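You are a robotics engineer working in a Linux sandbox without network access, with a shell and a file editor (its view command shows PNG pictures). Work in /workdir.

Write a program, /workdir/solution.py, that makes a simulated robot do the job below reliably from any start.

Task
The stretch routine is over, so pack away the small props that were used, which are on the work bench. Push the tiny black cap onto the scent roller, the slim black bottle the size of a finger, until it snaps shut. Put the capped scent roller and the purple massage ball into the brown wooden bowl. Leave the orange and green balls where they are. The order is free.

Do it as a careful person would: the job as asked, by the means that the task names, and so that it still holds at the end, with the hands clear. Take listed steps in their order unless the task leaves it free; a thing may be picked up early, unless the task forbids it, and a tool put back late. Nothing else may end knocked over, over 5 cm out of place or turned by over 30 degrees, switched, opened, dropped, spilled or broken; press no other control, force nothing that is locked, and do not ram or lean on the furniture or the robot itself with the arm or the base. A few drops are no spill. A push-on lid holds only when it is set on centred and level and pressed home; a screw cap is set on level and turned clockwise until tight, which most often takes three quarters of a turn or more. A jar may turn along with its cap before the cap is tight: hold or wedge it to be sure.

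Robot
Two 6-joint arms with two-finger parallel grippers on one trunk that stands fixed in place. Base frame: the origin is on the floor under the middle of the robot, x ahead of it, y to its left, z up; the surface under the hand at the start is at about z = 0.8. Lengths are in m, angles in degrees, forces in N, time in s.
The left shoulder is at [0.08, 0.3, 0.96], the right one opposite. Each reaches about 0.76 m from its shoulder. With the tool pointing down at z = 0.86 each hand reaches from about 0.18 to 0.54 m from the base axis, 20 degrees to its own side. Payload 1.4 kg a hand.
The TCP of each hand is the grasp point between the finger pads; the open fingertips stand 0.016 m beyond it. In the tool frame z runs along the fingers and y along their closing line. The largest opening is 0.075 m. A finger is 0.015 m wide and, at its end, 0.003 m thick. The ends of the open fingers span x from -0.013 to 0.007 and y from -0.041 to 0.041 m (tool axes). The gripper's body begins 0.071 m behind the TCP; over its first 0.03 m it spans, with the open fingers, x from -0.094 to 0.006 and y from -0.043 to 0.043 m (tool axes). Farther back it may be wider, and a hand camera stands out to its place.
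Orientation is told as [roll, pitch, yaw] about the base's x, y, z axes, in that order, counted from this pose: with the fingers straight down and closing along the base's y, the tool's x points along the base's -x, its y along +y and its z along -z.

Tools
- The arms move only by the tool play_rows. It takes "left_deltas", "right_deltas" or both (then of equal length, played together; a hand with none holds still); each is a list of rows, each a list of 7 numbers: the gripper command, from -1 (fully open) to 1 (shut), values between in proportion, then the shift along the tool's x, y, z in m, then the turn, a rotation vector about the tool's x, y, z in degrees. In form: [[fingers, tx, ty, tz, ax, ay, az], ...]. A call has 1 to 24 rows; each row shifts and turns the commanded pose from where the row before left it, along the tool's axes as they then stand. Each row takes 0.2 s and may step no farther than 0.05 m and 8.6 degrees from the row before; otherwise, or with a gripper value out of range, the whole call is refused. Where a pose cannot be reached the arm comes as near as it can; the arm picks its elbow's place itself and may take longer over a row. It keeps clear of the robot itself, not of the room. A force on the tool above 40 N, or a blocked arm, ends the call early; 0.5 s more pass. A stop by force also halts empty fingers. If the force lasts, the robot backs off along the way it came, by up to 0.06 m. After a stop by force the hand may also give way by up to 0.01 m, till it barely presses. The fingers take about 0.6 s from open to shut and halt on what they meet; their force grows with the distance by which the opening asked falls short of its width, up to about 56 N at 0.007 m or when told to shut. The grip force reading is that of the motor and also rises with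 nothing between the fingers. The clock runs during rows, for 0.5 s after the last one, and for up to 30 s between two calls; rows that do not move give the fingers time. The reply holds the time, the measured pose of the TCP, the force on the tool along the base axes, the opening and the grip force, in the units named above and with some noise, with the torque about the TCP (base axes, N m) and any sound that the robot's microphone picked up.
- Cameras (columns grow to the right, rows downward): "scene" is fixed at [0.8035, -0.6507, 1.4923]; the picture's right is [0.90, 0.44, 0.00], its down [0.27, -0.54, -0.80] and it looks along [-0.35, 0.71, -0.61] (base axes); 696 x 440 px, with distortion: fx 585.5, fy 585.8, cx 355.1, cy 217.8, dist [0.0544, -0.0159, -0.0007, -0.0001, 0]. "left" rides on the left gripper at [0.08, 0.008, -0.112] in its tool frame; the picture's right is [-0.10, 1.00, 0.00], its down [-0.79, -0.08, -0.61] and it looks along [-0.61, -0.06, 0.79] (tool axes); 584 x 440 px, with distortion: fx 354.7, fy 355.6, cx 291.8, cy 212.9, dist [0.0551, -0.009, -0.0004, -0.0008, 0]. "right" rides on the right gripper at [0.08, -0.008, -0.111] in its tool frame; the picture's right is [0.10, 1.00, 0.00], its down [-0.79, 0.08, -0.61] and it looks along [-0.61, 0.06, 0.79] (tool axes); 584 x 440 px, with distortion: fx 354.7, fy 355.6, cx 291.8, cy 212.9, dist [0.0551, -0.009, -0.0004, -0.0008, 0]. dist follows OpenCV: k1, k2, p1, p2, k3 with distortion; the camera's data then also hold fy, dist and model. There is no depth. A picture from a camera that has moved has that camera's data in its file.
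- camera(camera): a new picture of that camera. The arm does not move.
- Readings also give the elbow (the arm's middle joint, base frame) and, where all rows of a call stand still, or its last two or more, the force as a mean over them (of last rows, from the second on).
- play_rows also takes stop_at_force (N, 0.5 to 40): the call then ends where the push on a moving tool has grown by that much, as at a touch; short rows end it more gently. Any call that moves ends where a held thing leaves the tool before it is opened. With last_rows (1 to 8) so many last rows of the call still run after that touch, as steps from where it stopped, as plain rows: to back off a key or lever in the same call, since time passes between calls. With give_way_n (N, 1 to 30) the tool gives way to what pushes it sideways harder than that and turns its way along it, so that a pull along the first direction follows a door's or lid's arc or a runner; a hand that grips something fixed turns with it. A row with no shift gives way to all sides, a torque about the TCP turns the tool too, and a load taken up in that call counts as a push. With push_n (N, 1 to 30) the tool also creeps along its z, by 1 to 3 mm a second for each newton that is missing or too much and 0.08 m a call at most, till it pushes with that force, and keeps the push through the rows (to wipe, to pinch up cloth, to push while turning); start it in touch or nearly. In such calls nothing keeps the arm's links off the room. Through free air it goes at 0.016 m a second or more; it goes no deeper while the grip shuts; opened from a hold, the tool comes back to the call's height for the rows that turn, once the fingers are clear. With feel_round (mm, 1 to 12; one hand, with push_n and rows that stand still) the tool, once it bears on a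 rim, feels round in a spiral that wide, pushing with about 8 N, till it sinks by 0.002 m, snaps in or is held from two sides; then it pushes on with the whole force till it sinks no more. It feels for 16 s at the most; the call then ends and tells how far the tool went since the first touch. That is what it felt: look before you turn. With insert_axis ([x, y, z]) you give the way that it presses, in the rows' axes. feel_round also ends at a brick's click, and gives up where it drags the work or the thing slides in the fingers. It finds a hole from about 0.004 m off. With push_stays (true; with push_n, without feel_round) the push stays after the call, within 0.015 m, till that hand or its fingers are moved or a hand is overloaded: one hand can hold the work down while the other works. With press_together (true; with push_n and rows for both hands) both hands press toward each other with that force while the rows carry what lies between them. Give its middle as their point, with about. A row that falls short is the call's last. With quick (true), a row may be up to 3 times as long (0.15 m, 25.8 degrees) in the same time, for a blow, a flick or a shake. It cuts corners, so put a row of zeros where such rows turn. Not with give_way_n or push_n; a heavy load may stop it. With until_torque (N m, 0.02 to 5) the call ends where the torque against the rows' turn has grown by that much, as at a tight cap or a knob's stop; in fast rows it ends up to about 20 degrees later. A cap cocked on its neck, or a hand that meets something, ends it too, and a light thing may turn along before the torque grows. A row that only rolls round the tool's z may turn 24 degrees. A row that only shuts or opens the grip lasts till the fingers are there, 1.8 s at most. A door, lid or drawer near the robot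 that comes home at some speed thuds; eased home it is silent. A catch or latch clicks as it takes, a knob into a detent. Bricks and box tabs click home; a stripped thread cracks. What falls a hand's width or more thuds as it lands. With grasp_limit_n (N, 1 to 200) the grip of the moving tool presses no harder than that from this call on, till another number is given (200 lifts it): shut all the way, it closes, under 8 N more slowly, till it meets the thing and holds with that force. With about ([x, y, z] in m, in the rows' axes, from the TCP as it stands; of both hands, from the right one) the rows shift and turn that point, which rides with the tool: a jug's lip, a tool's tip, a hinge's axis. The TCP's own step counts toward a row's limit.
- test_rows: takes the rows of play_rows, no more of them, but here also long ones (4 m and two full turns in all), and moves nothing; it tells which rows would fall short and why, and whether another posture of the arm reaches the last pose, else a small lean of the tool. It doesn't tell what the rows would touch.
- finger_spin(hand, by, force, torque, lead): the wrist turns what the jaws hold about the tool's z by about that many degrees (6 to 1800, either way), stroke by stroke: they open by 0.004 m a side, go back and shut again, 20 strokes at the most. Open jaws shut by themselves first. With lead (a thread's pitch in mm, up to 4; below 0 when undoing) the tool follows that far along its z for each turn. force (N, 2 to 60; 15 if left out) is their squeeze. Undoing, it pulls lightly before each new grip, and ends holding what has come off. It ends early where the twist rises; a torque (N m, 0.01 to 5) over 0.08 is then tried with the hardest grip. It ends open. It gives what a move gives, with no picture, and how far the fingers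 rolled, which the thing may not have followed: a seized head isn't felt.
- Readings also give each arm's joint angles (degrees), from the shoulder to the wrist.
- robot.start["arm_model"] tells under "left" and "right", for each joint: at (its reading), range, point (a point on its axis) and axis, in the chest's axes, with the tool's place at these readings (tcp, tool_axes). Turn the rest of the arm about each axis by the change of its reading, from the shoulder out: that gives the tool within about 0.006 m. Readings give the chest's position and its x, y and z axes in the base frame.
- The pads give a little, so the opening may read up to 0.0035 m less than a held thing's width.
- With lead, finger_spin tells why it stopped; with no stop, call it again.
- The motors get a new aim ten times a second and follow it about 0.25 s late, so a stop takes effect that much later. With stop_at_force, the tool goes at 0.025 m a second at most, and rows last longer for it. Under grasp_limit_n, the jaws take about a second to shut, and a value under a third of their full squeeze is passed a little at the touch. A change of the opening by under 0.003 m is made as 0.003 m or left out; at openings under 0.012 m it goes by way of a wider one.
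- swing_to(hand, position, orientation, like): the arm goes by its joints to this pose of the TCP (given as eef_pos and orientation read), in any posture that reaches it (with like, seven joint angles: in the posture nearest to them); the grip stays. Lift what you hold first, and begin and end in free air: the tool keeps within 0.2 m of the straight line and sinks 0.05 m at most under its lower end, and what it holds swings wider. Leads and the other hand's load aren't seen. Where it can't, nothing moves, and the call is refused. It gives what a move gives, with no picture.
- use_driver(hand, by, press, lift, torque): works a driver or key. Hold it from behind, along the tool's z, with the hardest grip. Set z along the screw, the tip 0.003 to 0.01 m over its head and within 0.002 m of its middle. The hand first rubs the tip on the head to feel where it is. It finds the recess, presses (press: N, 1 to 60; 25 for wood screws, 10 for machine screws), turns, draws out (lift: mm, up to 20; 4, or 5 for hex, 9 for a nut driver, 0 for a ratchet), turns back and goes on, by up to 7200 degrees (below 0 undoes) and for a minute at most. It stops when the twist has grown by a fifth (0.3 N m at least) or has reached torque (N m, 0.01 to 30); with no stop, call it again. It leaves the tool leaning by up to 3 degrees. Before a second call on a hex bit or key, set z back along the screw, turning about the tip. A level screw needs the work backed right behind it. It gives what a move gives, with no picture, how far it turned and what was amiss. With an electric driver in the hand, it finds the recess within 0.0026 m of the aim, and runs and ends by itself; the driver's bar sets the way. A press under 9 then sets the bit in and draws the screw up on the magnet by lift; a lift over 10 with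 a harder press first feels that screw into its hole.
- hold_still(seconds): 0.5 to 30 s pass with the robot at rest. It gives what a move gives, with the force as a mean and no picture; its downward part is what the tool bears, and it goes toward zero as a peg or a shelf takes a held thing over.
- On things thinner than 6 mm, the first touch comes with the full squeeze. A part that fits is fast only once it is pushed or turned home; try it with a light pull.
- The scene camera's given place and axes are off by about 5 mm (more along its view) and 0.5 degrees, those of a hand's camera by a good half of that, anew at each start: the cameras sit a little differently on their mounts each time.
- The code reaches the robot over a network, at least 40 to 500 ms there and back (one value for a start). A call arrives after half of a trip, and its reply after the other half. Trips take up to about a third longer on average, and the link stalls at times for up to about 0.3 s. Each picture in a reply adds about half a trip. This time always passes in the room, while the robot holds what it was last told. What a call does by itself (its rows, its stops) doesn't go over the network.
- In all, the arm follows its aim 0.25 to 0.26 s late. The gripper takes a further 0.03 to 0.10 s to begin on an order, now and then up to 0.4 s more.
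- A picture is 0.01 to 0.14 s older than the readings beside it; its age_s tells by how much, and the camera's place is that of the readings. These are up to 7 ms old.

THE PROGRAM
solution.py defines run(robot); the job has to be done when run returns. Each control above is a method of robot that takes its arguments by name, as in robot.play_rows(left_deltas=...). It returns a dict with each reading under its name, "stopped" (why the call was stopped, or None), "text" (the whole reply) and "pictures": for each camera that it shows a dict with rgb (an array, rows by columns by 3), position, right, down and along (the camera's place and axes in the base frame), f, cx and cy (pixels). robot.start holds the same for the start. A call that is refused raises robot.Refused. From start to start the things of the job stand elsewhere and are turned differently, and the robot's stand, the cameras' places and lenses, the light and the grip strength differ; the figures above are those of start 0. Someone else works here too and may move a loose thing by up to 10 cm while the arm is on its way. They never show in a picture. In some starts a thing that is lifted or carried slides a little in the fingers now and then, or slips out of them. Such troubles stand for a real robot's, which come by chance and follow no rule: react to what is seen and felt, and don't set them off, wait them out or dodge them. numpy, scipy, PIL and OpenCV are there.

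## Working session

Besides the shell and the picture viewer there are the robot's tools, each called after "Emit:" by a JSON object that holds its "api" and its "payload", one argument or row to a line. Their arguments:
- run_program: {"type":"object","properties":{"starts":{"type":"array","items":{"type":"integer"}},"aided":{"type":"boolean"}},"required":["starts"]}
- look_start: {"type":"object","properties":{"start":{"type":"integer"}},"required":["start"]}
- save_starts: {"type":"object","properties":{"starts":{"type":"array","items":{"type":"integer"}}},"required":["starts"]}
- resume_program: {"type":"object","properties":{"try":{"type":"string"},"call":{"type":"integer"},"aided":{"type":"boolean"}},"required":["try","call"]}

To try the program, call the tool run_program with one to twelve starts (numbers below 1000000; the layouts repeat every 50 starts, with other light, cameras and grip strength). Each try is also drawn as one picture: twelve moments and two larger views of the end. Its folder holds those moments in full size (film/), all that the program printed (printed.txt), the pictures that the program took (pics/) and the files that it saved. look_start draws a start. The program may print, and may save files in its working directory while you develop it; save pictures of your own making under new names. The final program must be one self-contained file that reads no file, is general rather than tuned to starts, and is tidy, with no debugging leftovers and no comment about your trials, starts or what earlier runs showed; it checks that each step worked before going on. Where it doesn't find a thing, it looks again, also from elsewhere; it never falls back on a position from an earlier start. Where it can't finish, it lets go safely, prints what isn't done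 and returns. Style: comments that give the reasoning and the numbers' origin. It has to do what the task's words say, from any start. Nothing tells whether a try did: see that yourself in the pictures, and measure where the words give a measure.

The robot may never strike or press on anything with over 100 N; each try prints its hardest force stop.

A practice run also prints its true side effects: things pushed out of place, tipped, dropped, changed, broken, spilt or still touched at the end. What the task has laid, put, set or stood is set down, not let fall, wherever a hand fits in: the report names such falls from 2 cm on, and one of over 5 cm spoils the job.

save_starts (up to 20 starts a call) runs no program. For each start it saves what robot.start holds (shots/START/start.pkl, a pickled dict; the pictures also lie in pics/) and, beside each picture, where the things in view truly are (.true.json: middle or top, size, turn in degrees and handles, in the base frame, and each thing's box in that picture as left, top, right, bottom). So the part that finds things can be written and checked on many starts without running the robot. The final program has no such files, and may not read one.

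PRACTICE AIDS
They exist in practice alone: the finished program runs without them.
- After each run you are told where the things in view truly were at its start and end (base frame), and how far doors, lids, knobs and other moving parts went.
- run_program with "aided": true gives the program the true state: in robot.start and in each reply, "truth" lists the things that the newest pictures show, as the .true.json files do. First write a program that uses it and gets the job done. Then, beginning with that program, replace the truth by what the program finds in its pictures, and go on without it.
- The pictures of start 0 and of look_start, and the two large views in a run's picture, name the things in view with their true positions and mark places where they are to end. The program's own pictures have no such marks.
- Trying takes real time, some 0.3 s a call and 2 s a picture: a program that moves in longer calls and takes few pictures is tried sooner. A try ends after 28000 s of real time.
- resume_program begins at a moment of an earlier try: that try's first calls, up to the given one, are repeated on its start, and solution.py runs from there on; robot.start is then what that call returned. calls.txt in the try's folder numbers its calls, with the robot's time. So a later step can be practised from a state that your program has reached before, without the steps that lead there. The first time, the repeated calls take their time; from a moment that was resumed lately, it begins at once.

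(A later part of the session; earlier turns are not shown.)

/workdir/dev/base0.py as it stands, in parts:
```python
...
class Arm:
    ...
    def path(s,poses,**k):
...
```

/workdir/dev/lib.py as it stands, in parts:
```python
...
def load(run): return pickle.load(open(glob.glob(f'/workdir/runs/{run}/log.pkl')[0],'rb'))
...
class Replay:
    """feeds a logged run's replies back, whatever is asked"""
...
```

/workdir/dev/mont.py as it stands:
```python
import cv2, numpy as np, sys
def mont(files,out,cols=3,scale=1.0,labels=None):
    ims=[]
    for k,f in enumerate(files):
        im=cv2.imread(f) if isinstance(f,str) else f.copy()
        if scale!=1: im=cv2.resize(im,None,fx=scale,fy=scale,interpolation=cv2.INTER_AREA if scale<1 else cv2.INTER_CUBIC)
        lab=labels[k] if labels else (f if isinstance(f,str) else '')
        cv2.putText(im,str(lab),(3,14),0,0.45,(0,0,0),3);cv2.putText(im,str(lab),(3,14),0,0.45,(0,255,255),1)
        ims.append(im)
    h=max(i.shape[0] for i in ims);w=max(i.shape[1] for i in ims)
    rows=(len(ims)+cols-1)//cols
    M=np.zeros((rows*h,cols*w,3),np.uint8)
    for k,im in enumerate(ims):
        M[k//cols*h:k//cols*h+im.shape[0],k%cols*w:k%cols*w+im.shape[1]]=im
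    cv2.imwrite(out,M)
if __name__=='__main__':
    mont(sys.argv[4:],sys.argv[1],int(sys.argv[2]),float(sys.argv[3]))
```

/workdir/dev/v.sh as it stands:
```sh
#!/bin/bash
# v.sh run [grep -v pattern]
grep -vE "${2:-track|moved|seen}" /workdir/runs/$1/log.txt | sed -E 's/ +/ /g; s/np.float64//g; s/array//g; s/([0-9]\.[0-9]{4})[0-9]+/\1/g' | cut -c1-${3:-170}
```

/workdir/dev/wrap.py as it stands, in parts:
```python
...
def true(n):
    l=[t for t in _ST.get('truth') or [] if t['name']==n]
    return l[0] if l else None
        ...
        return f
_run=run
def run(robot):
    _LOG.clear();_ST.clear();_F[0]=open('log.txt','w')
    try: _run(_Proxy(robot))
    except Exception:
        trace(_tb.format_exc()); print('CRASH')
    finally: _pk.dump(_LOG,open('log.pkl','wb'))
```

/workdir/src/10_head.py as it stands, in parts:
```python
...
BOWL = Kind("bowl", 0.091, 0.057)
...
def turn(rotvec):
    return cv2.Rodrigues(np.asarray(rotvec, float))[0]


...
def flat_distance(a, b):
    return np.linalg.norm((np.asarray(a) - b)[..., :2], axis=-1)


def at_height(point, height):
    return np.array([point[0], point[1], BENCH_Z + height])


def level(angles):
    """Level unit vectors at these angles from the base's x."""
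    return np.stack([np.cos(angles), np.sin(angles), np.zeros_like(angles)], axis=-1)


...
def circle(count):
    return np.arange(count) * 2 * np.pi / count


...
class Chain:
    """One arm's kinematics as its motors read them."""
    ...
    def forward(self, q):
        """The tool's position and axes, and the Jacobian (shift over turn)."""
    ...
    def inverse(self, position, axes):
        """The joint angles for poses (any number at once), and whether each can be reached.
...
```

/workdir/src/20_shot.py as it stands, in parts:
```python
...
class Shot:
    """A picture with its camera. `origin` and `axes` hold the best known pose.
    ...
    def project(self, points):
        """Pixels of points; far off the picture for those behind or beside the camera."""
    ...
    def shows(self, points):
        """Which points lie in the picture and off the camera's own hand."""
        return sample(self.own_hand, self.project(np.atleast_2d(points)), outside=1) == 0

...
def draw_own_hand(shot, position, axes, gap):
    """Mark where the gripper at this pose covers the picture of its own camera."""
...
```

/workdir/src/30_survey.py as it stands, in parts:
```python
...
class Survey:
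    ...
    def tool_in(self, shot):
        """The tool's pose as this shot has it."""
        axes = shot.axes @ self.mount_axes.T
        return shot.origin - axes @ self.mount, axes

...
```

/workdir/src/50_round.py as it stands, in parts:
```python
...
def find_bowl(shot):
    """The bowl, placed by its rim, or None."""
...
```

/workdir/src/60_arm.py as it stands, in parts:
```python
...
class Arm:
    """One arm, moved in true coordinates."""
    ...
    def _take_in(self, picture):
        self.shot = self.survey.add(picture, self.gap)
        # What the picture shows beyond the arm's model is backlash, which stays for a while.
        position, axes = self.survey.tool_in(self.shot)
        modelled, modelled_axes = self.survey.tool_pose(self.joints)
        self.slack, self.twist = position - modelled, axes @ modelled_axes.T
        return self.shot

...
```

Emit:
{"api": "run_program", "payload": {
  "starts": [9,11,23,2,4,5],
  "aided": true
}}

```text
start 9: the program ran to its end; ended at 521 s after 273 calls; force stops 1, the hardest at 40 N; side effects: none; picture: runs/012_start9/film.png
truly, at the start (base frame, m): scent roller middle [0.677, -0.167, 0.824], turned -176.0 degrees; massage ball middle [0.419, 0.014, 0.831], turned -99.0 degrees; ball bowl middle [0.731, 0.143, 0.828], turned 140.0 degrees; roller cap middle [0.5, -0.17, 0.81], turned 0.0 degrees; add key middle [0.631, -0.355, 0.859], slid to -0.0 (shut 0.0, open 0.002); hold timer middle [0.625, -0.395, 0.829], turned -90.0 degrees; start key middle [0.631, -0.395, 0.859], slid to -0.0 (shut 0.0, open 0.002); clear key middle [0.631, -0.435, 0.859], slid to -0.0 (shut 0.0, open 0.002); strap ring middle [0.597, -0.495, 0.802], turned 0.0 degrees; sponge middle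 [0.725, -0.375, 0.816]; yoga block middle [0.715, 0.435, 0.838], turned -9.0 degrees; mat spray trigger middle [0.81, -0.369, 0.98], turned to -0.0 degrees (shut 0.0, open 20.0)
truly, at the end (base frame, m): scent roller middle [0.769, 0.152, 0.813], turned 159.0 degrees; massage ball middle [0.702, 0.162, 0.837], turned -78.0 degrees; ball bowl middle [0.731, 0.143, 0.828], turned 140.0 degrees; strap ring middle [0.597, -0.495, 0.802], turned 0.0 degrees; clear key middle [0.631, -0.435, 0.859], slid to -0.0 (shut 0.0, open 0.002); start key middle [0.631, -0.395, 0.859], slid to -0.0 (shut 0.0, open 0.002); hold timer middle [0.625, -0.395, 0.829], turned -90.0 degrees; add key middle [0.631, -0.355, 0.859], slid to -0.0 (shut 0.0, open 0.002); yoga block middle [0.715, 0.435, 0.838], turned -9.0 degrees; sponge middle [0.725, -0.375, 0.816]
truly, parts that move: add key slides from 0 (shut) to 2 (open) mm: -0 at the start, -0 to -0 on the way, -0 at the end; start key slides from 0 (shut) to 2 (open) mm: -0 at the start, -0 to -0 on the way, -0 at the end; clear key slides from 0 (shut) to 2 (open) mm: -0 at the start, -0 to -0 on the way, -0 at the end; mat spray trigger turns from 0 (shut) to 20 (open) degrees: -0 at the start, -0 to -0 on the way, -0 at the end; middle bench drawer slides from 0 (shut) to 360 (open) mm: 0 at the start, 0 to 0 on the way, 0 at the end
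Starting afresh, as the cap would not go on.
Starting afresh, as the left arm stopped: stopped in row 14 (left hand): the force on the tool passed its limit at 40 N (the readings are from after the stop); the commanded pose is now the measured one.

start 11: the program ran to its end; ended at 229 s after 136 calls; force stops 0; side effects: none; picture: runs/012_start11/film.png
truly, at the start (base frame, m): scent roller middle [0.422, -0.17, 0.824], turned 0.0 degrees; massage ball middle [0.475, -0.031, 0.831], turned 173.0 degrees; ball bowl middle [0.422, 0.18, 0.828], turned 0.0 degrees; roller cap middle [0.45, -0.17, 0.81], turned 0.0 degrees; add key middle [0.581, -0.355, 0.859], slid to -0.0 (shut 0.0, open 0.002); start key middle [0.581, -0.395, 0.859], slid to -0.0 (shut 0.0, open 0.002); hold timer middle [0.575, -0.395, 0.829], turned -90.0 degrees; strap ring middle [0.547, -0.495, 0.802], turned 0.0 degrees; sponge middle [0.675, -0.375, 0.816]; yoga block middle [0.665, 0.435, 0.838], turned -9.0 degrees; stretch strap middle [0.731, -0.549, 0.819], its own corners [[0.568, -0.515, 0.802], [0.761, -0.57, 0.801], [0.761, -0.57, 0.841], [0.568, -0.475, 0.802]], 21% lying open; massage ball middle [0.802, -0.14, 0.831], turned 0.0 degrees
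truly, at the end (base frame, m): scent roller middle [0.388, 0.18, 0.813], turned 89.0 degrees; massage ball middle [0.453, 0.178, 0.837], turned -154.0 degrees; ball bowl middle [0.422, 0.18, 0.828], turned 0.0 degrees; strap ring middle [0.547, -0.495, 0.802], turned 0.0 degrees; start key middle [0.581, -0.395, 0.859], slid to -0.0 (shut 0.0, open 0.002); hold timer middle [0.575, -0.395, 0.829], turned -90.0 degrees; add key middle [0.581, -0.355, 0.859], slid to -0.0 (shut 0.0, open 0.002); roller cap middle [0.416, 0.179, 0.813], turned 89.0 degrees; yoga block middle [0.665, 0.435, 0.838], turned -9.0 degrees; sponge middle [0.675, -0.375, 0.816]
truly, parts that move: add key slides from 0 (shut) to 2 (open) mm: -0 at the start, -0 to -0 on the way, -0 at the end; start key slides from 0 (shut) to 2 (open) mm: -0 at the start, -0 to -0 on the way, -0 at the end; middle bench drawer slides from 0 (shut) to 360 (open) mm: 0 at the start, 0 to 0 on the way, 0 at the end; clear key slides from 0 (shut) to 2 (open) mm: -0 at the start, -0 to -0 on the way, -0 at the end; mat spray trigger turns from 0 (shut) to 20 (open) degrees: -0 at the start, -0 to -0 on the way, -0 at the end

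start 23: the program ran to its end; ended at 260 s after 132 calls; force stops 0; side effects: none; picture: runs/012_start23/film.png
truly, at the start (base frame, m): scent roller middle [0.667, -0.082, 0.824], turned 50.0 degrees; massage ball middle [0.48, -0.039, 0.831], turned -168.0 degrees; ball bowl middle [0.586, 0.121, 0.828], turned 99.0 degrees; roller cap middle [0.45, -0.17, 0.81], turned 0.0 degrees; add key middle [0.581, -0.355, 0.859], slid to -0.0 (shut 0.0, open 0.002); start key middle [0.581, -0.395, 0.859], slid to -0.0 (shut 0.0, open 0.002); hold timer middle [0.575, -0.395, 0.829], turned -90.0 degrees; clear key middle [0.581, -0.435, 0.859], slid to -0.0 (shut 0.0, open 0.002); strap ring middle [0.547, -0.495, 0.802], turned 0.0 degrees; sponge middle [0.675, -0.375, 0.816]; yoga block middle [0.665, 0.435, 0.838], turned -9.0 degrees; mat spray trigger middle [0.76, -0.369, 0.98], turned to -0.0 degrees (shut 0.0, open 20.0); mat spray middle [0.79, -0.365, 0.912], turned 8.0 degrees; stretch strap middle [0.731, -0.549, 0.819], its own corners [[0.568, -0.515, 0.802], [0.761, -0.57, 0.801], [0.761, -0.57, 0.841], [0.568, -0.475, 0.802]], 21% lying open
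truly, at the end (base frame, m): scent roller middle [0.567, 0.154, 0.813], turned 162.0 degrees; massage ball middle [0.607, 0.123, 0.837], turned -160.0 degrees; ball bowl middle [0.586, 0.121, 0.828], turned 99.0 degrees; clear key middle [0.581, -0.435, 0.859], slid to -0.0 (shut 0.0, open 0.002); strap ring middle [0.547, -0.495, 0.802], turned 0.0 degrees; start key middle [0.581, -0.395, 0.859], slid to -0.0 (shut 0.0, open 0.002); hold timer middle [0.575, -0.395, 0.829], turned -90.0 degrees; add key middle [0.581, -0.355, 0.859], slid to -0.0 (shut 0.0, open 0.002); yoga block middle [0.665, 0.435, 0.838], turned -9.0 degrees; sponge middle [0.675, -0.375, 0.816]; roller cap middle [0.558, 0.127, 0.813], turned 162.0 degrees
truly, parts that move: add key slides from 0 (shut) to 2 (open) mm: -0 at the start, -0 to -0 on the way, -0 at the end; start key slides from 0 (shut) to 2 (open) mm: -0 at the start, -0 to -0 on the way, -0 at the end; clear key slides from 0 (shut) to 2 (open) mm: -0 at the start, -0 to -0 on the way, -0 at the end; mat spray trigger turns from 0 (shut) to 20 (open) degrees: -0 at the start, -0 to -0 on the way, -0 at the end

start 2: the program ran to its end; ended at 708 s after 313 calls; force stops 0; side effects: massage ball was let fall 2 cm into its place; picture: runs/012_start2/film.png
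truly, at the start (base frame, m): scent roller middle [0.569, -0.041, 0.824], turned 87.0 degrees; massage ball middle [0.531, 0.078, 0.831], turned 38.0 degrees; ball bowl middle [0.692, 0.273, 0.828], turned 9.0 degrees; add key middle [0.581, -0.305, 0.859], slid to -0.0 (shut 0.0, open 0.002); start key middle [0.581, -0.345, 0.859], slid to -0.0 (shut 0.0, open 0.002); hold timer middle [0.575, -0.345, 0.829], turned -90.0 degrees; roller cap middle [0.45, -0.12, 0.81], turned 0.0 degrees; clear key middle [0.581, -0.385, 0.859], slid to -0.0 (shut 0.0, open 0.002); strap ring middle [0.547, -0.445, 0.802], turned 0.0 degrees; sponge middle [0.675, -0.325, 0.816]; yoga block middle [0.665, 0.485, 0.838], turned -9.0 degrees; middle bench drawer middle [0.5, 0.05, 0.668], slid to 0.0 (shut 0.0, open 0.36); mat spray trigger middle [0.76, -0.319, 0.98], turned to -0.0 degrees (shut 0.0, open 20.0); stretch strap middle [0.731, -0.499, 0.819], its own corners [[0.568, -0.465, 0.802], [0.761, -0.52, 0.801], [0.761, -0.52, 0.841], [0.568, -0.425, 0.802]], 21% lying open; mat spray middle [0.79, -0.315, 0.912], turned 8.0 degrees
truly, at the end (base frame, m): scent roller middle [0.699, 0.252, 0.813], turned -110.0 degrees; massage ball middle [0.657, 0.279, 0.837], turned 73.0 degrees; ball bowl middle [0.692, 0.273, 0.828], turned 9.0 degrees; strap ring middle [0.547, -0.445, 0.802], turned 0.0 degrees; clear key middle [0.581, -0.385, 0.859], slid to -0.0 (shut 0.0, open 0.002); start key middle [0.581, -0.345, 0.859], slid to -0.0 (shut 0.0, open 0.002); hold timer middle [0.575, -0.345, 0.829], turned -90.0 degrees; add key middle [0.581, -0.305, 0.859], slid to -0.0 (shut 0.0, open 0.002); yoga block middle [0.665, 0.485, 0.838], turned -9.0 degrees; sponge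 middle [0.675, -0.325, 0.816]; right bench drawer middle [0.5, -0.697, 0.668], slid to 0.0 (shut 0.0, open 0.36)
truly, parts that move: add key slides from 0 (shut) to 2 (open) mm: -0 at the start, -0 to -0 on the way, -0 at the end; start key slides from 0 (shut) to 2 (open) mm: -0 at the start, -0 to -0 on the way, -0 at the end; clear key slides from 0 (shut) to 2 (open) mm: -0 at the start, -0 to -0 on the way, -0 at the end; middle bench drawer slides from 0 (shut) to 360 (open) mm: 0 at the start, 0 to 0 on the way, 0 at the end; mat spray trigger turns from 0 (shut) to 20 (open) degrees: -0 at the start, -0 to -0 on the way, -0 at the end; right bench drawer slides from 0 (shut) to 360 (open) mm: 0 at the start, 0 to 0 on the way, 0 at the end
Starting afresh, as the bowl was not where it had seemed to be.
Starting afresh, as the bowl was not where it had seemed to be.
Starting afresh, as the bowl was not where it had seemed to be.
Starting afresh, as the bowl was not where it had seemed to be.
Starting afresh, as the bowl was not where it had seemed to be.

start 4: the program ran to its end; ended at 259 s after 151 calls; force stops 0; side effects: none; picture: runs/012_start4/film.png
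truly, at the start (base frame, m): scent roller middle [0.584, -0.17, 0.824], turned 0.0 degrees; massage ball middle [0.496, -0.034, 0.831], turned -21.0 degrees; ball bowl middle [0.584, 0.18, 0.828], turned 0.0 degrees; roller cap middle [0.65, -0.17, 0.81], turned 0.0 degrees; add key middle [0.781, -0.355, 0.859], slid to -0.0 (shut 0.0, open 0.002); hold timer middle [0.775, -0.395, 0.829], turned -90.0 degrees; start key middle [0.781, -0.395, 0.859], slid to -0.0 (shut 0.0, open 0.002); clear key middle [0.781, -0.435, 0.859], slid to -0.0 (shut 0.0, open 0.002)
truly, at the end (base frame, m): scent roller middle [0.588, 0.198, 0.813], turned 56.0 degrees; massage ball middle [0.548, 0.187, 0.837], turned -3.0 degrees; ball bowl middle [0.584, 0.18, 0.828], turned 0.0 degrees; roller cap middle [0.612, 0.182, 0.813], turned 56.0 degrees
truly, parts that move: add key slides from 0 (shut) to 2 (open) mm: -0 at the start, -0 to -0 on the way, -0 at the end; start key slides from 0 (shut) to 2 (open) mm: -0 at the start, -0 to -0 on the way, -0 at the end; clear key slides from 0 (shut) to 2 (open) mm: -0 at the start, -0 to -0 on the way, -0 at the end; middle bench drawer slides from 0 (shut) to 360 (open) mm: 0 at the start, 0 to 0 on the way, 0 at the end

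start 5: the program ran to its end; ended at 99 s after 52 calls; force stops 0; side effects: none; picture: runs/012_start5/film.png
truly, at the start (base frame, m): scent roller middle [0.743, -0.074, 0.824], turned 49.0 degrees; massage ball middle [0.489, -0.067, 0.831], turned -92.0 degrees; ball bowl middle [0.754, 0.123, 0.828], turned -90.0 degrees; roller cap middle [0.5, -0.17, 0.81], turned 0.0 degrees; add key middle [0.631, -0.355, 0.859], slid to -0.0 (shut 0.0, open 0.002); hold timer middle [0.625, -0.395, 0.829], turned -90.0 degrees; start key middle [0.631, -0.395, 0.859], slid to -0.0 (shut 0.0, open 0.002); clear key middle [0.631, -0.435, 0.859], slid to -0.0 (shut 0.0, open 0.002); strap ring middle [0.597, -0.495, 0.802], turned 0.0 degrees; sponge middle [0.725, -0.375, 0.816]; yoga block middle [0.715, 0.435, 0.838], turned -9.0 degrees; mat spray trigger middle [0.81, -0.369, 0.98], turned to -0.0 degrees (shut 0.0, open 20.0)
truly, at the end (base frame, m): scent roller middle [0.743, -0.074, 0.824], turned 49.0 degrees; massage ball middle [0.489, -0.067, 0.831], turned -92.0 degrees; ball bowl middle [0.754, 0.123, 0.828], turned -90.0 degrees; strap ring middle [0.597, -0.495, 0.802], turned 0.0 degrees; clear key middle [0.631, -0.435, 0.859], slid to -0.0 (shut 0.0, open 0.002); start key middle [0.631, -0.395, 0.859], slid to -0.0 (shut 0.0, open 0.002); hold timer middle [0.625, -0.395, 0.829], turned -90.0 degrees; add key middle [0.631, -0.355, 0.859], slid to -0.0 (shut 0.0, open 0.002); roller cap middle [0.5, -0.17, 0.81], turned 0.0 degrees; yoga block middle [0.715, 0.435, 0.838], turned -9.0 degrees; sponge middle [0.725, -0.375, 0.816]
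truly, parts that move: add key slides from 0 (shut) to 2 (open) mm: -0 at the start, -0 to -0 on the way, -0 at the end; start key slides from 0 (shut) to 2 (open) mm: -0 at the start, -0 to -0 on the way, -0 at the end; clear key slides from 0 (shut) to 2 (open) mm: -0 at the start, -0 to -0 on the way, -0 at the end; mat spray trigger turns from 0 (shut) to 20 (open) degrees: -0 at the start, -0 to -0 on the way, -0 at the end
Starting afresh, as the scent roller is out of reach.
Starting afresh, as the scent roller is out of reach.
Starting afresh, as the scent roller is out of reach.
Starting afresh, as the scent roller is out of reach.
Starting afresh, as the scent roller is out of reach.
Starting afresh, as the scent roller is out of reach.
Starting afresh, as the scent roller is out of reach.
Starting afresh, as the scent roller is out of reach.
```

```bash
cd /workdir; dev/v.sh 012_start9 "track|moved|seen|HELD| hold " 120 | sed -n '8,42p'; dev/v.sh 012_start9 "track|HELD| hold " 130 | grep -B9 -A3 "REPLY stopped"
```

```text
[25 50s] ROUND ['cap', 'scent roller', 'purple ball']
[25 50s] locate right scent roller
[28 54s] locate right cap
[30 57s] approach right cap (([ 497.48, -167.31, 822.69]), (0.4921))
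[38 73s] closed 0.0126
[39 73s] held [-1.27 0.18 12.57] [-0.17 -0. -0.98]
[40 73s] approach right scent roller (([447.44, -93.92, 865.11]), (0.0834))
[45 82s] off [ 0.05 -0.81 11.85]
[47 85s] off [-0.47 -0.85 6.76]
[49 88s] off [-1.2 -1.22 7.53]
[51 91s] off [-0.27 -0.67 8.25]
[53 94s] off [-3.31 -2.29 5.31]
[56 102s] off [-1.6 -0.82 3.26]
[57 104s] press 4 3.75 [-3.18 -1.59 -1.61] (7, [0.843, 0.866]) (2,)
[58 106s] press 8 7.59 [-5.19 -3.1 -3.1 ] (6, [0.843, 0.866]) (5,)
[62 111s] lifted 0.7260 0.9710 ('er cap', [0.449, -0.096, 0.865], 7, [0.853, 0.876]) ('roller', [0.451, -0.096, 0.824], 
[63 111s] approach right scent roller (([447.62, -93.91, 864.38]), (0.0769))
[68 120s] off [-0.76 0.06 10.83]
[70 124s] off [-3.6 -1.65 6.09]
[73 132s] off [-2.15 -1.13 3.86]
[75 136s] approach right scent roller (([448.7 , -92.99, 863.6 ]), (0.0717))
[80 144s] off [-0.12 -0.16 9.68]
[82 148s] off [0.56 0.28 7.61]
[84 152s] off [1.04 0.44 7.7 ]
[86 155s] approach right scent roller (([448.71, -93.22, 863.6 ]), (0.0716))
[91 163s] off [-0.99 -0.5 10.1 ]
[93 166s] off [ 1.23 0.66 12.03]
[95 169s] off [-1.12 -0.72 9.48]
[97 172s] off [ 1.07 0.43 13. ]
[99 175s] off [-0.59 0.12 9.87]
[101 179s] off [0.55 0.21 7.67]
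[103 182s] off [0.87 0.37 7.67]
[105 186s] approach right scent roller (([448.77, -93.13, 863.6 ]), (0.0715))
[110 194s] off [-0.89 -0.43 10. ]
[112 197s] off [-0.34 0.65 10.73]
[228 419s] seen bowl[731. 142.] e[-0. -1.];
[228 419s] lay fall 0.0139 7.3587
[228 419s] approach left bowl (([716.32, 144.45, 844.73]), (7.3587))
[229 426s] moved [ 0.7 2. -2.9] q [ 18. 65. 30. 40. 92. -77.] F 1.8
[230 426s] seen bowl[736. 142.] e[ 5. -1.];
[231 430s] moved [-0.1 0.8 0.2] q [ 18. 70. 33. 32. 92. -77.] F 0.1
[232 430s] seen bowl[738. 143.] e[7. 0.];
[233 433s] moved [2. 0.9 1.9] q [ 18. 70. 37. 28. 92. -77.] F 0.2
[234 433s] seen bowl[738. 145.] e[7. 2.];
[236 439s] REPLY stopped in row 14 (left hand): the force on the tool passed its limit at 40 N (the readings are from after the st
[236 439s] SETBACK the left arm stopped: stopped in row 14 (left hand): the force on the tool passed its limit at 40 N (the readin
[236 439s] ROUND ['purple ball']
[236 439s] locate left bowl
```

```bash
cd /workdir && dev/v.sh 012_start9 "track" 130 | awk -F'[[ ]' '$2>=44 && $2<=56'; python3 -c "
import sys;sys.path.insert(0,'dev')
from lib import *
L=load('012_start9')
for k in (235,236): 
    r=L[k]['r'];print(len(L[k]['k']['left_deltas']),r['left_eef_pos'],r['left_joint angles'],r['left_contact_force'],r['left_orientation'])
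print(np.array(L[236]['k']['left_deltas'])[::3]*[1,1e3,1e3,1e3,1,1,1])
"
```

```text
[44 82s] moved [ 0.5 -0.6 0.5] q [30. 36. 79. 49. 91. 0.] F 2.2
[45 82s] hold 0.57 0.73 [ 0.4 0. -0.25] [-0.02 -0. 0. ]
[45 82s] HELD true-est [ 1.6 -2.5 -0.8] tilt 0 1 z [0.854, 0.875] gap 0.0126 tied True
[45 82s] seen purple[417. 20.] e[-2. 6.]; scent[450. -92.] e[-1. 3.];
[45 82s] off [ 0.05 -0.81 11.85]
[46 85s] moved [-0.1 -0.7 -2.2] q [30. 35. 81. 47. 91. 0.] F 0.7
[47 85s] hold 0.36 0.4 [2.46 0. 1.44] [-0.03 -0. 0.01]
[47 85s] HELD true-est [ 1.2 -2.5 -0.7] tilt 1 0 z [0.848, 0.87] gap 0.0126 tied True
[47 85s] seen purple[417. 20.] e[-2. 6.]; scent[450. -92.] e[-1. 3.];
[47 85s] off [-0.47 -0.85 6.76]
[48 88s] moved [-0.7 -2. -2.4] q [30. 35. 81. 47. 91. 0.] F -1.49
[49 88s] hold 0.36 0.35 [ 2.25 -0. 1.29] [-0.03 0. 0.01]
[49 88s] HELD true-est [ 0.9 -3.2 -0.5] tilt 1 1 z [0.849, 0.87] gap 0.0126 tied True
[49 88s] seen purple[417. 20.] e[-2. 6.]; scent[450. -92.] e[-1. 3.];
[49 88s] off [-1.2 -1.22 7.53]
[50 91s] moved [-0.1 -0.3 -1.9] q [30. 35. 81. 47. 91. 0.] F -0.6
[51 91s] hold 0.52 0.52 [ 0.04 0. -0.04] [-0.01 -0. 0. ]
[51 91s] HELD true-est [ 1.1 -2.7 -0.2] tilt 1 0 z [0.85, 0.871] gap 0.0126 tied True
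[51 91s] seen purple[418. 20.] e[-1. 6.]; scent[450. -92.] e[-1. 3.];
[51 91s] off [-0.27 -0.67 8.25]
[52 94s] moved [-0.7 -0.8 -0.6] q [30. 35. 82. 46. 91. 0.] F 1.26
[53 94s] hold 0.31 0.57 [ 1.46 -0. -1.44] [-0.11 -0. 0.03]
[53 94s] HELD true-est [ 3.2 -1.7 -2.2] tilt 1 7 z [0.846, 0.867] gap 0.0126 tied True
[53 94s] seen purple[417. 19.] e[-2. 5.]; scent[450. -92.] e[-1. 3.];
[53 94s] off [-3.31 -2.29 5.31]
[55 102s] moved [-1.2 -1.8 3.5] q [30. 30. 92. 35. 92. 0.] F 2.1
[56 102s] hold 0.62 0.62 [-0.11 -0. -0.09] [-0.02 0. 0.01]
[56 102s] HELD true-est [ 2.8 -1.8 -1.2] tilt 7 0 z [0.843, 0.866] gap 0.0126 tied True
[56 102s] seen purple[418. 20.] e[-1. 6.]; scent[450. -92.] e[-1. 3.];
[56 102s] off [-1.6 -0.82 3.26]
2 [0.7226, 0.1398, 0.8614] [17.6, 69.6, 0.0, 37.3, 28.5, 91.8, -77.1] [0.7, -0.8, -0.7] [44.1, -7.8, -97.1]
14 [0.7065, 0.1452, 0.8884] [17.6, 69.1, 0.0, 29.2, 41.9, 91.8, -77.1] [6.2, -2.7, -1.0] [39.3, -6.9, -96.5]
[[ 0.37 -0.4   1.9  -0.3  -0.08  0.23 -0.02]
 [ 0.37 -0.7   3.5  -3.7   0.03  0.01  0.  ]
 [ 0.37  0.4  -1.9   0.8   0.75  0.17  0.02]
 [ 0.37 -0.5   2.6  -4.6  -0.   -0.    0.  ]
 [ 0.37  0.1  -0.5   0.    0.11  0.02  0.  ]]
```

```bash
cd /workdir && cat > dev/t13.py <<'E'
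import sys;sys.path.insert(0,'dev')
from lib import *
def moves(run,side):
    L=load(run);st=L[0]['r'];ch=Chain(st['arm_model'][side],st['chest position'])
    a=Arm.__new__(Arm);a.side=side;a.chain=ch;a.reply=st
    p,R=ch.home_position,ch.home_axes;out=[]
    for k,c in enumerate(L):
        rows=c['k'].get(side+'_deltas')
        if not rows: continue
        q0=a.joints;cs=[]
        for r in rows:
            p=p+R@np.array(r[1:4]);R=R@turn(np.radians(r[4:]));cs.append(ch.inverse(p,R)[0])
        a.reply=c['r']
        if c['r']['stopped']: p,R=ch.forward(a.joints)[:2];continue
        out.append((k,len(rows),np.degrees(q0),np.degrees(cs),np.degrees(a.joints)))
    return out
if __name__=='__main__':
  for s in (9,11,23,2,4):
    M=[m for m in moves('012_start%d'%s,'right') if 5<=m[1]<24]
    o=[]
    for j in range(5):
        for sg in (1,-1):
            v=[sg*(c[-1][j]-q[j]) for k,n,q0,c,q in M if sg*(q[j]-q0[j])>.15 and sg*(c[-1][j]-c[-3][j])>0]
            o.append('%5.2f±%.2f'%(np.median(v),1.48*np.median(np.abs(v-np.median(v)))) if v else '     -    ')
    print(s,*o)
  for k,n,q0,c,q in moves('012_start9','right'):
    if 44<=k<=52 or 90<=k<=102: print(k,n,'cmd-q0',(c[-1]-q0)[:5],'moved',(q-q0)[:5])
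E
python3 dev/t13.py
```

```text
9  0.20±0.13  0.28±0.09  0.71±0.22  0.92±0.32  0.47±0.38  0.29±0.37  0.18±0.33  0.38±0.35  0.18±0.21  0.20±0.12
11  0.12±0.07  0.16±0.13  0.64±0.31  0.70±0.21  0.17±0.44  0.72±0.34  0.34±0.31  0.31±0.32  0.21±0.07  0.14±0.24
23  0.17±0.07  0.08±0.16  0.75±0.18  0.70±0.25  0.36±0.33  0.77±0.34  0.42±0.25  0.48±0.33  0.31±0.13  0.16±0.07
2  0.14±0.17  0.31±0.10  0.62±0.21  0.53±0.33  0.15±0.26  0.68±0.37  0.47±0.44  0.28±0.35  0.12±0.06  0.23±0.17
4  0.23±0.04  0.19±0.08  0.66±0.15  0.85±0.14  0.29±0.08  0.58±0.28  0.35±0.19  0.38±0.36  0.24±0.22  0.18±0.15
44 7 cmd-q0 [ 0.66  0.87  2.95 -3.24  0.52] moved [ 0.47  0.51  2.07 -2.54  0.31]
46 7 cmd-q0 [ 0.21 -1.77  2.86 -2.77  0.01] moved [ 0.02 -0.84  2.31 -2.37 -0.01]
48 6 cmd-q0 [ 0.16 -0.93  0.   -0.    0.01] moved [-0.15 -0.07 -0.07  0.32 -0.08]
50 6 cmd-q0 [ 0.17 -0.91 -0.01 -0.55  0.01] moved [ 0.06 -0.07 -0.02 -0.23  0.08]
52 8 cmd-q0 [ 0.01  0.    1.39 -1.54  0.01] moved [-0.02  0.09  0.98 -1.12 -0.09]
90 7 cmd-q0 [ 0.01  0.88  2.93 -3.48 -0.39] moved [-0.11  0.23  2.78 -3.24 -0.1 ]
92 5 cmd-q0 [ 0.01 -0.02 -0.72 -0.01  0.01] moved [-0.03 -0.06 -0.42 -0.04  0.11]
94 5 cmd-q0 [ 0.01 -0.02  0.64 -0.01  0.01] moved [-0.    0.04  0.48  0.01  0.  ]
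96 5 cmd-q0 [ 0.01  0.   -0.83  0.4  -0.39] moved [ 0.19 -0.01 -0.72  0.29  0.  ]
98 6 cmd-q0 [ 0.   -0.02  0.81 -0.54 -0.39] moved [ 0.03  0.02  0.6  -0.41 -0.11]
100 9 cmd-q0 [ 0.    1.08  1.05 -1.26  0.01] moved [ 0.02  0.09  0.57 -0.93  0.19]
102 10 cmd-q0 [-0.16  1.1   1.11 -1.28 -0.39] moved [ 0.02  0.04 -0.04 -0.06 -0.01]
```

```bash
cd /workdir && for s in 11 23 2 4; do echo == $s; dev/v.sh 012_start$s "track|moved|seen|HELD| hold " 80 | grep -E "off|press" | cut -d']' -f2- | tr -d '\n'; echo; done; grep -h " hold " runs/012_start{11,23,2,4}/log.txt | awk '{print $4,$5}' | sort | uniq -c | awk '{printf "%s:%s/%s ",$1,$2,$3}'
```

```text
== 11
 off [-0.04 -1.18 10.05] off [-0.26 -1.25 10.06] off [-0.38 -0.35 10.17] off [-2.59 -0.71 4.36] off [-1.81 -0.31 2.68] press 4 2.94 [-0.39 -0. -0.09] (6, [0.843, 0.866]) (0,) press 8 7.32 [-0.68 0.09 -0.41] (6, [0.842, 0.865]) (0,) press 12 11.29 [-0.49 -0.09 -1.19] (6, [0.842, 0.865]) (0,) press 16 15.66 [-0.39 -0.7 -1. ] (6, [0.842, 0.864]) (0,) press 20 18.92 [-0.39 -1. -1.11] (6, [0.842, 0.865]) (0,) press 24 22.24 [-0.29 -1.3 -1.2 ] (6, [0.842, 0.865]) (0,) press 28 25.46 [-1.29 -1.59 -3.11] (3, [0.842, 0.864]) (0,)
== 23
 off [-0.48 -0.78 10.83] off [-0.23 -0.22 9.82] off [-2.87 -1.64 4.25] off [-1.31 -0.04 2.39] press 4 3.41 [-1.62 -0.71 -1.3 ] (5, [0.843, 0.865]) (0,) press 8 6.85 [-3.5 -0.79 -2.41] (5, [0.843, 0.865]) (2,) press 12 10.96 [-4.01 -1.21 -3.3 ] (5, [0.843, 0.865]) (2,) press 16 14.03 [-5.61 -1.5 -5.1 ] (5, [0.842, 0.864]) (3,)
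== 2
 off [ 0.31 -0.64 10.98] off [-3.02 -1.28 4.62] off [-1.26 -1. 2.42] press 4 3.77 [-0.5 -0.21 -0.59] (4, [0.843, 0.865]) (0,) press 8 6.79 [-0.79 -0.61 -1.1 ] (4, [0.843, 0.865]) (0,) press 12 11.44 [-1.5 -0.61 -1.99] (4, [0.842, 0.865]) (0,) press 16 14.81 [-2.11 -1.6 -3. ] (4, [0.842, 0.864]) (1,)
== 4
 off [-1.36 0.27 9.15] off [-0.25 0.54 10.79] off [-0.43 0.4 5.56] off [0.36 0.32 0.72] press 4 3.48 [-0.19 0.41 -0.5 ] (1, [0.843, 0.865]) (0,) press 8 8.55 [-0.12 0.31 -1.39] (1, [0.843, 0.864]) (0,) press 12 10.81 [-0.6 0.41 -2.1 ] (1, [0.843, 0.864]) (0,) press 16 13.06 [-0.6 0.51 -3.8 ] (1, [0.842, 0.863]) (0,)
1:0.05/0.36 1:0.31/0.31 1:0.31/0.57 2:0.36/0.36 1:0.36/0.52 2:0.36/0.57 1:0.38/0.59 2:0.47/0.47 1:0.5/0.53 2:0.52/0.52 1:0.53/0.62 1:0.57/0.52 3:0.57/0.57 1:0.57/0.62 1:0.57/0.71 2:0.62/0.62 1:0.65/0.91 1:0.68/0.68 3:0.73/0.73 1:0.77/1.0 4:0.78/0.78 1:0.78/0.83 1:0.79/0.79 1:0.83/0.76 1:0.83/0.83 1:0.84/1.0 1:0.86/0.86 1:0.86/0.88 1:0.86/0.89 1:0.86/0.91 1:0.86/0.96 1:0.88/0.87 1:0.88/0.9 1:0.89/0.76 1:0.89/0.9 2:0.89/0.91 1:0.89/0.99 1:0.9/0.91 1:0.91/0.82 3:0.91/0.91 2:0.91/1.0 1:0.92/0.82 1:0.92/0.94 1:0.96/0.96 2:0.97/0.97 1:0.97/0.99 3:0.98/0.98 1:0.99/0.99 7:1.0/1.0 
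```

```bash
cd /workdir && cat > dev/t14.py <<'E'
import sys;sys.path.insert(0,'dev')
from lib import *
ims=[];lab=[]
L=load('012_start9')
for k in (39,43,45,47,53,56):
    im=L[k]['r']['pictures']['right']['rgb'][90:260,220:340,::-1]
    ims.append(((im/255.)**.6*255).astype(np.uint8));lab.append(k)
mont(ims,'/tmp/m.png',6,2,lab)
E
python3 dev/t14.py
```

```text
(no output)
```

View /tmp/m.png

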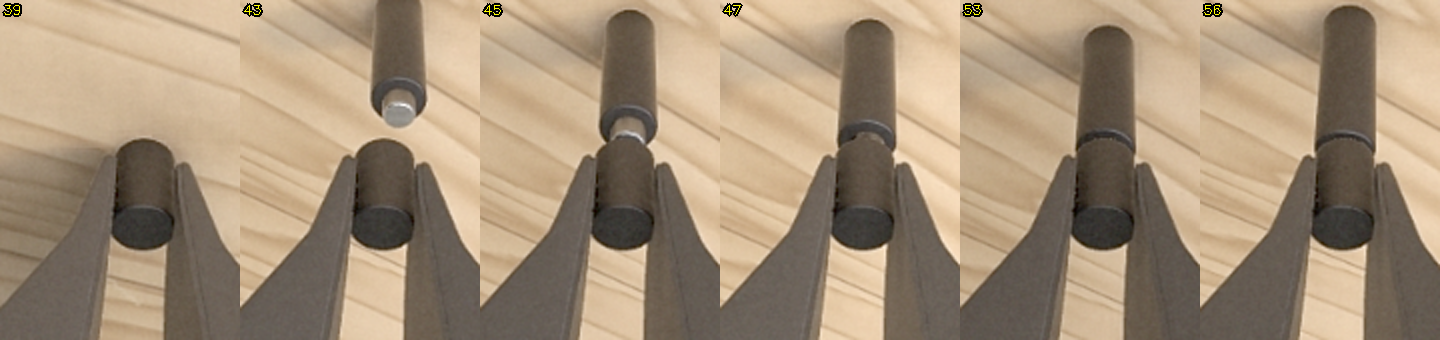

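```bash
cd /workdir && cat >> dev/lib.py <<'E'
import os
def shots_of(run,sides=('left','right')):
    """(call, side, Shot with surveyed pose, truth dict) of a run's hand pictures"""
    L=load(run);f=f'/workdir/runs/{run}/poses.pkl'
    if not os.path.exists(f):
        r=Replay(run);P={}
        for side in ('left','right'):
            a=Arm(r,side)
            for k,c in enumerate(L):
                if side+'_deltas' in c['k']: a.reply=c['r']
                if c['k'].get('camera')==side:
                    s=a._take_in(c['r']['pictures'][side]);P[k]=(s.origin,s.axes,*a.survey.tool_in(s),a.gap)
        pickle.dump(P,open(f,'wb'))
    P=pickle.load(open(f,'rb'));first={s:Shot(L[0]['r']['pictures'][s]) for s in sides};T={}
    for k,c in enumerate(L):
        for t in (c['r'].get('truth') or []):
            if t['name']!='massage ball' or t['centre'][0]<.78: T[t['name']]=np.array(t['centre']) if 'centre' in t else None
        side=c['k'].get('camera')
        if side in sides and k in P:
            s=Shot(c['r']['pictures'][side],first[side]);s.origin,s.axes=P[k][:2];draw_own_hand(s,*P[k][2:]);s.tool=P[k][2:]
            yield k,side,s,dict(T)
E
python3 - <<'E'
p='/workdir/dev/wrap.py';s=open(p).read()
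s=s.replace("_run=run\n","""_P={};_ti=Arm._take_in
def _ti2(a,p):
    s=_ti(a,p);_P[len(_LOG)-1]=(s.origin,s.axes,*a.survey.tool_in(s),a.gap);return s
Arm._take_in=_ti2
_run=run
""").replace("_LOG.clear();","_LOG.clear();_P.clear();").replace("finally: _pk.dump(_LOG,open('log.pkl','wb'))","finally: _pk.dump(_LOG,open('log.pkl','wb'));_pk.dump(_P,open('poses.pkl','wb'))")
open(p,'w').write(s)
E
cat > dev/t15.py <<'E'
import sys;sys.path.insert(0,'dev')
from lib import *
ims=[];lab=[]
for run in sys.argv[1:]:
    o=[]
    for k,side,s,T in shots_of(run):
        b=find_bowl(s);t=T['ball bowl']
        rim=at_height(t,BOWL.length)+BOWL.radius*level(circle(72));vis=s.shows(rim).mean()
        e=b and flat_distance(b.centre,t)*1e3
        if b: o.append('%.0f'%e)
        elif vis>.4: o.append('-')
        if (b and e>7) or (not b and vis>.4):
            im=s.rgb[...,::-1].copy()
            for p in s.project(rim): cv2.circle(im,tuple(int(v) for v in p),2,(0,255,0),-1)
            if b:
                for p in s.project(rim+(b.centre-t)*[1,1,0]): cv2.circle(im,tuple(int(v) for v in p),2,(255,0,0),-1)
            ims.append(im);lab.append(f'{run[4:]} {k} {e and round(e)}')
    print(run,*o)
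n=1+len(ims)//17
if ims: mont(ims[::n][:16],'/tmp/m.png',4,.5,lab[::n])
E
time python3 dev/t15.py 012_start{9,11,23,2,4}
```

```text
012_start9 - 253 3 1 5 7 7 7 6 3 2 - 5 2 8 - 4
012_start11 3 3 1 2 1 3 2 3 4 2 4 5 1
012_start23 - 62 75 12 9 2 1 1 1 8 8 8 6 1 11 5
012_start2 - - 36 5 5 4 5 6 5 5 5 3 24 1 3 27 1 4 18 6 7 3 27 0 3 23 0 4 12 4 6 4 20 1 4 15 2 4 23 4 5 4 - 7 3 20 1 3 20 1 4 7 3 24 0 4 21 1 4 18
012_start4 - - - 7 9 2 1 2 0 6 6 10 1 0 0 1 6
real	3m55.451s
user	3m43.025s
sys	0m4.826s
```

View /tmp/m.png

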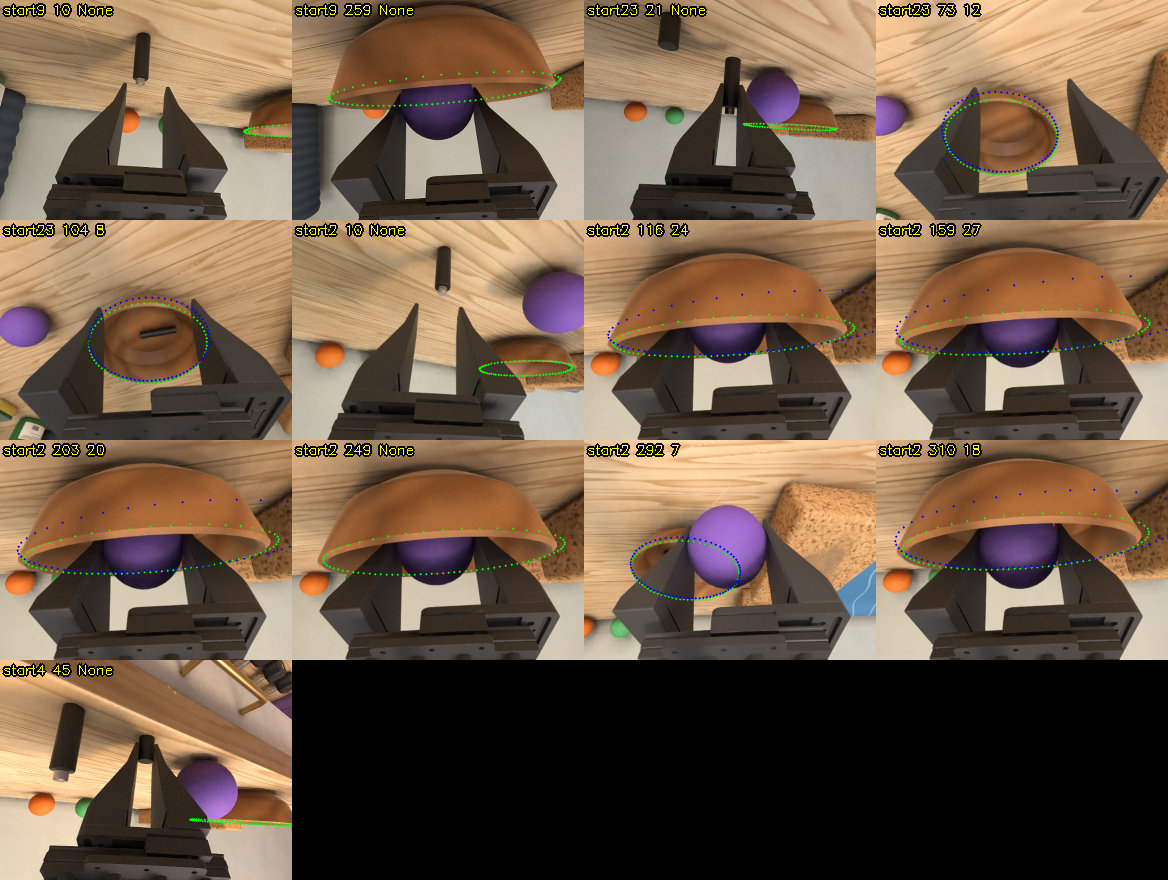

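```bash
cd /workdir && cat > dev/t16.py <<'E'
import sys;sys.path.insert(0,'dev')
from lib import *
ims=[]
print([t for t in json.load(open('shots/0/pics/000_scene.true.json'))['things'] if 'bowl' in t['name']])
for run,ks in (('012_start9',(259,)),('012_start2',(116,)),('012_start23',(104,)),('012_start11',(-1,))):
  S=[x for x in shots_of(run,('left',)) if x[0] in ks or ks==(-1,)]
  for k,side,s,T in (S if ks!=(-1,) else [x for x in S if x[2].tool[2]>.07 and x[2].shows(T0:=x[3]['ball bowl'])[0]][-3:-2]):
    im=cv2.resize(s.rgb[...,::-1],None,fx=1.2,fy=1.2)
    for r,h,c in ((.089,.056,(0,255,0)),(.073,.017,(255,0,0)),(.052,0.001,(0,0,255)),(.084,.056,(0,255,255)),(.05,.006,(255,255,255))):
        for p in s.project(at_height(T['ball bowl'],h)+r*level(circle(48))): cv2.circle(im,tuple(int(v*1.2) for v in p),1,c,-1)
    ims.append(im)
mont(ims,'/tmp/m.png',2,1)
E
python3 dev/t16.py
```

```text
[{'name': 'ball bowl', 'centre': [0.621, 0.145, 0.828], 'size': [0.184, 0.179, 0.057], 'yaw': 44.0, 'tilt': 0, 'foot_top_z': [0.8, 0.857], 'box': [415, 199, 523, 278]}]
```

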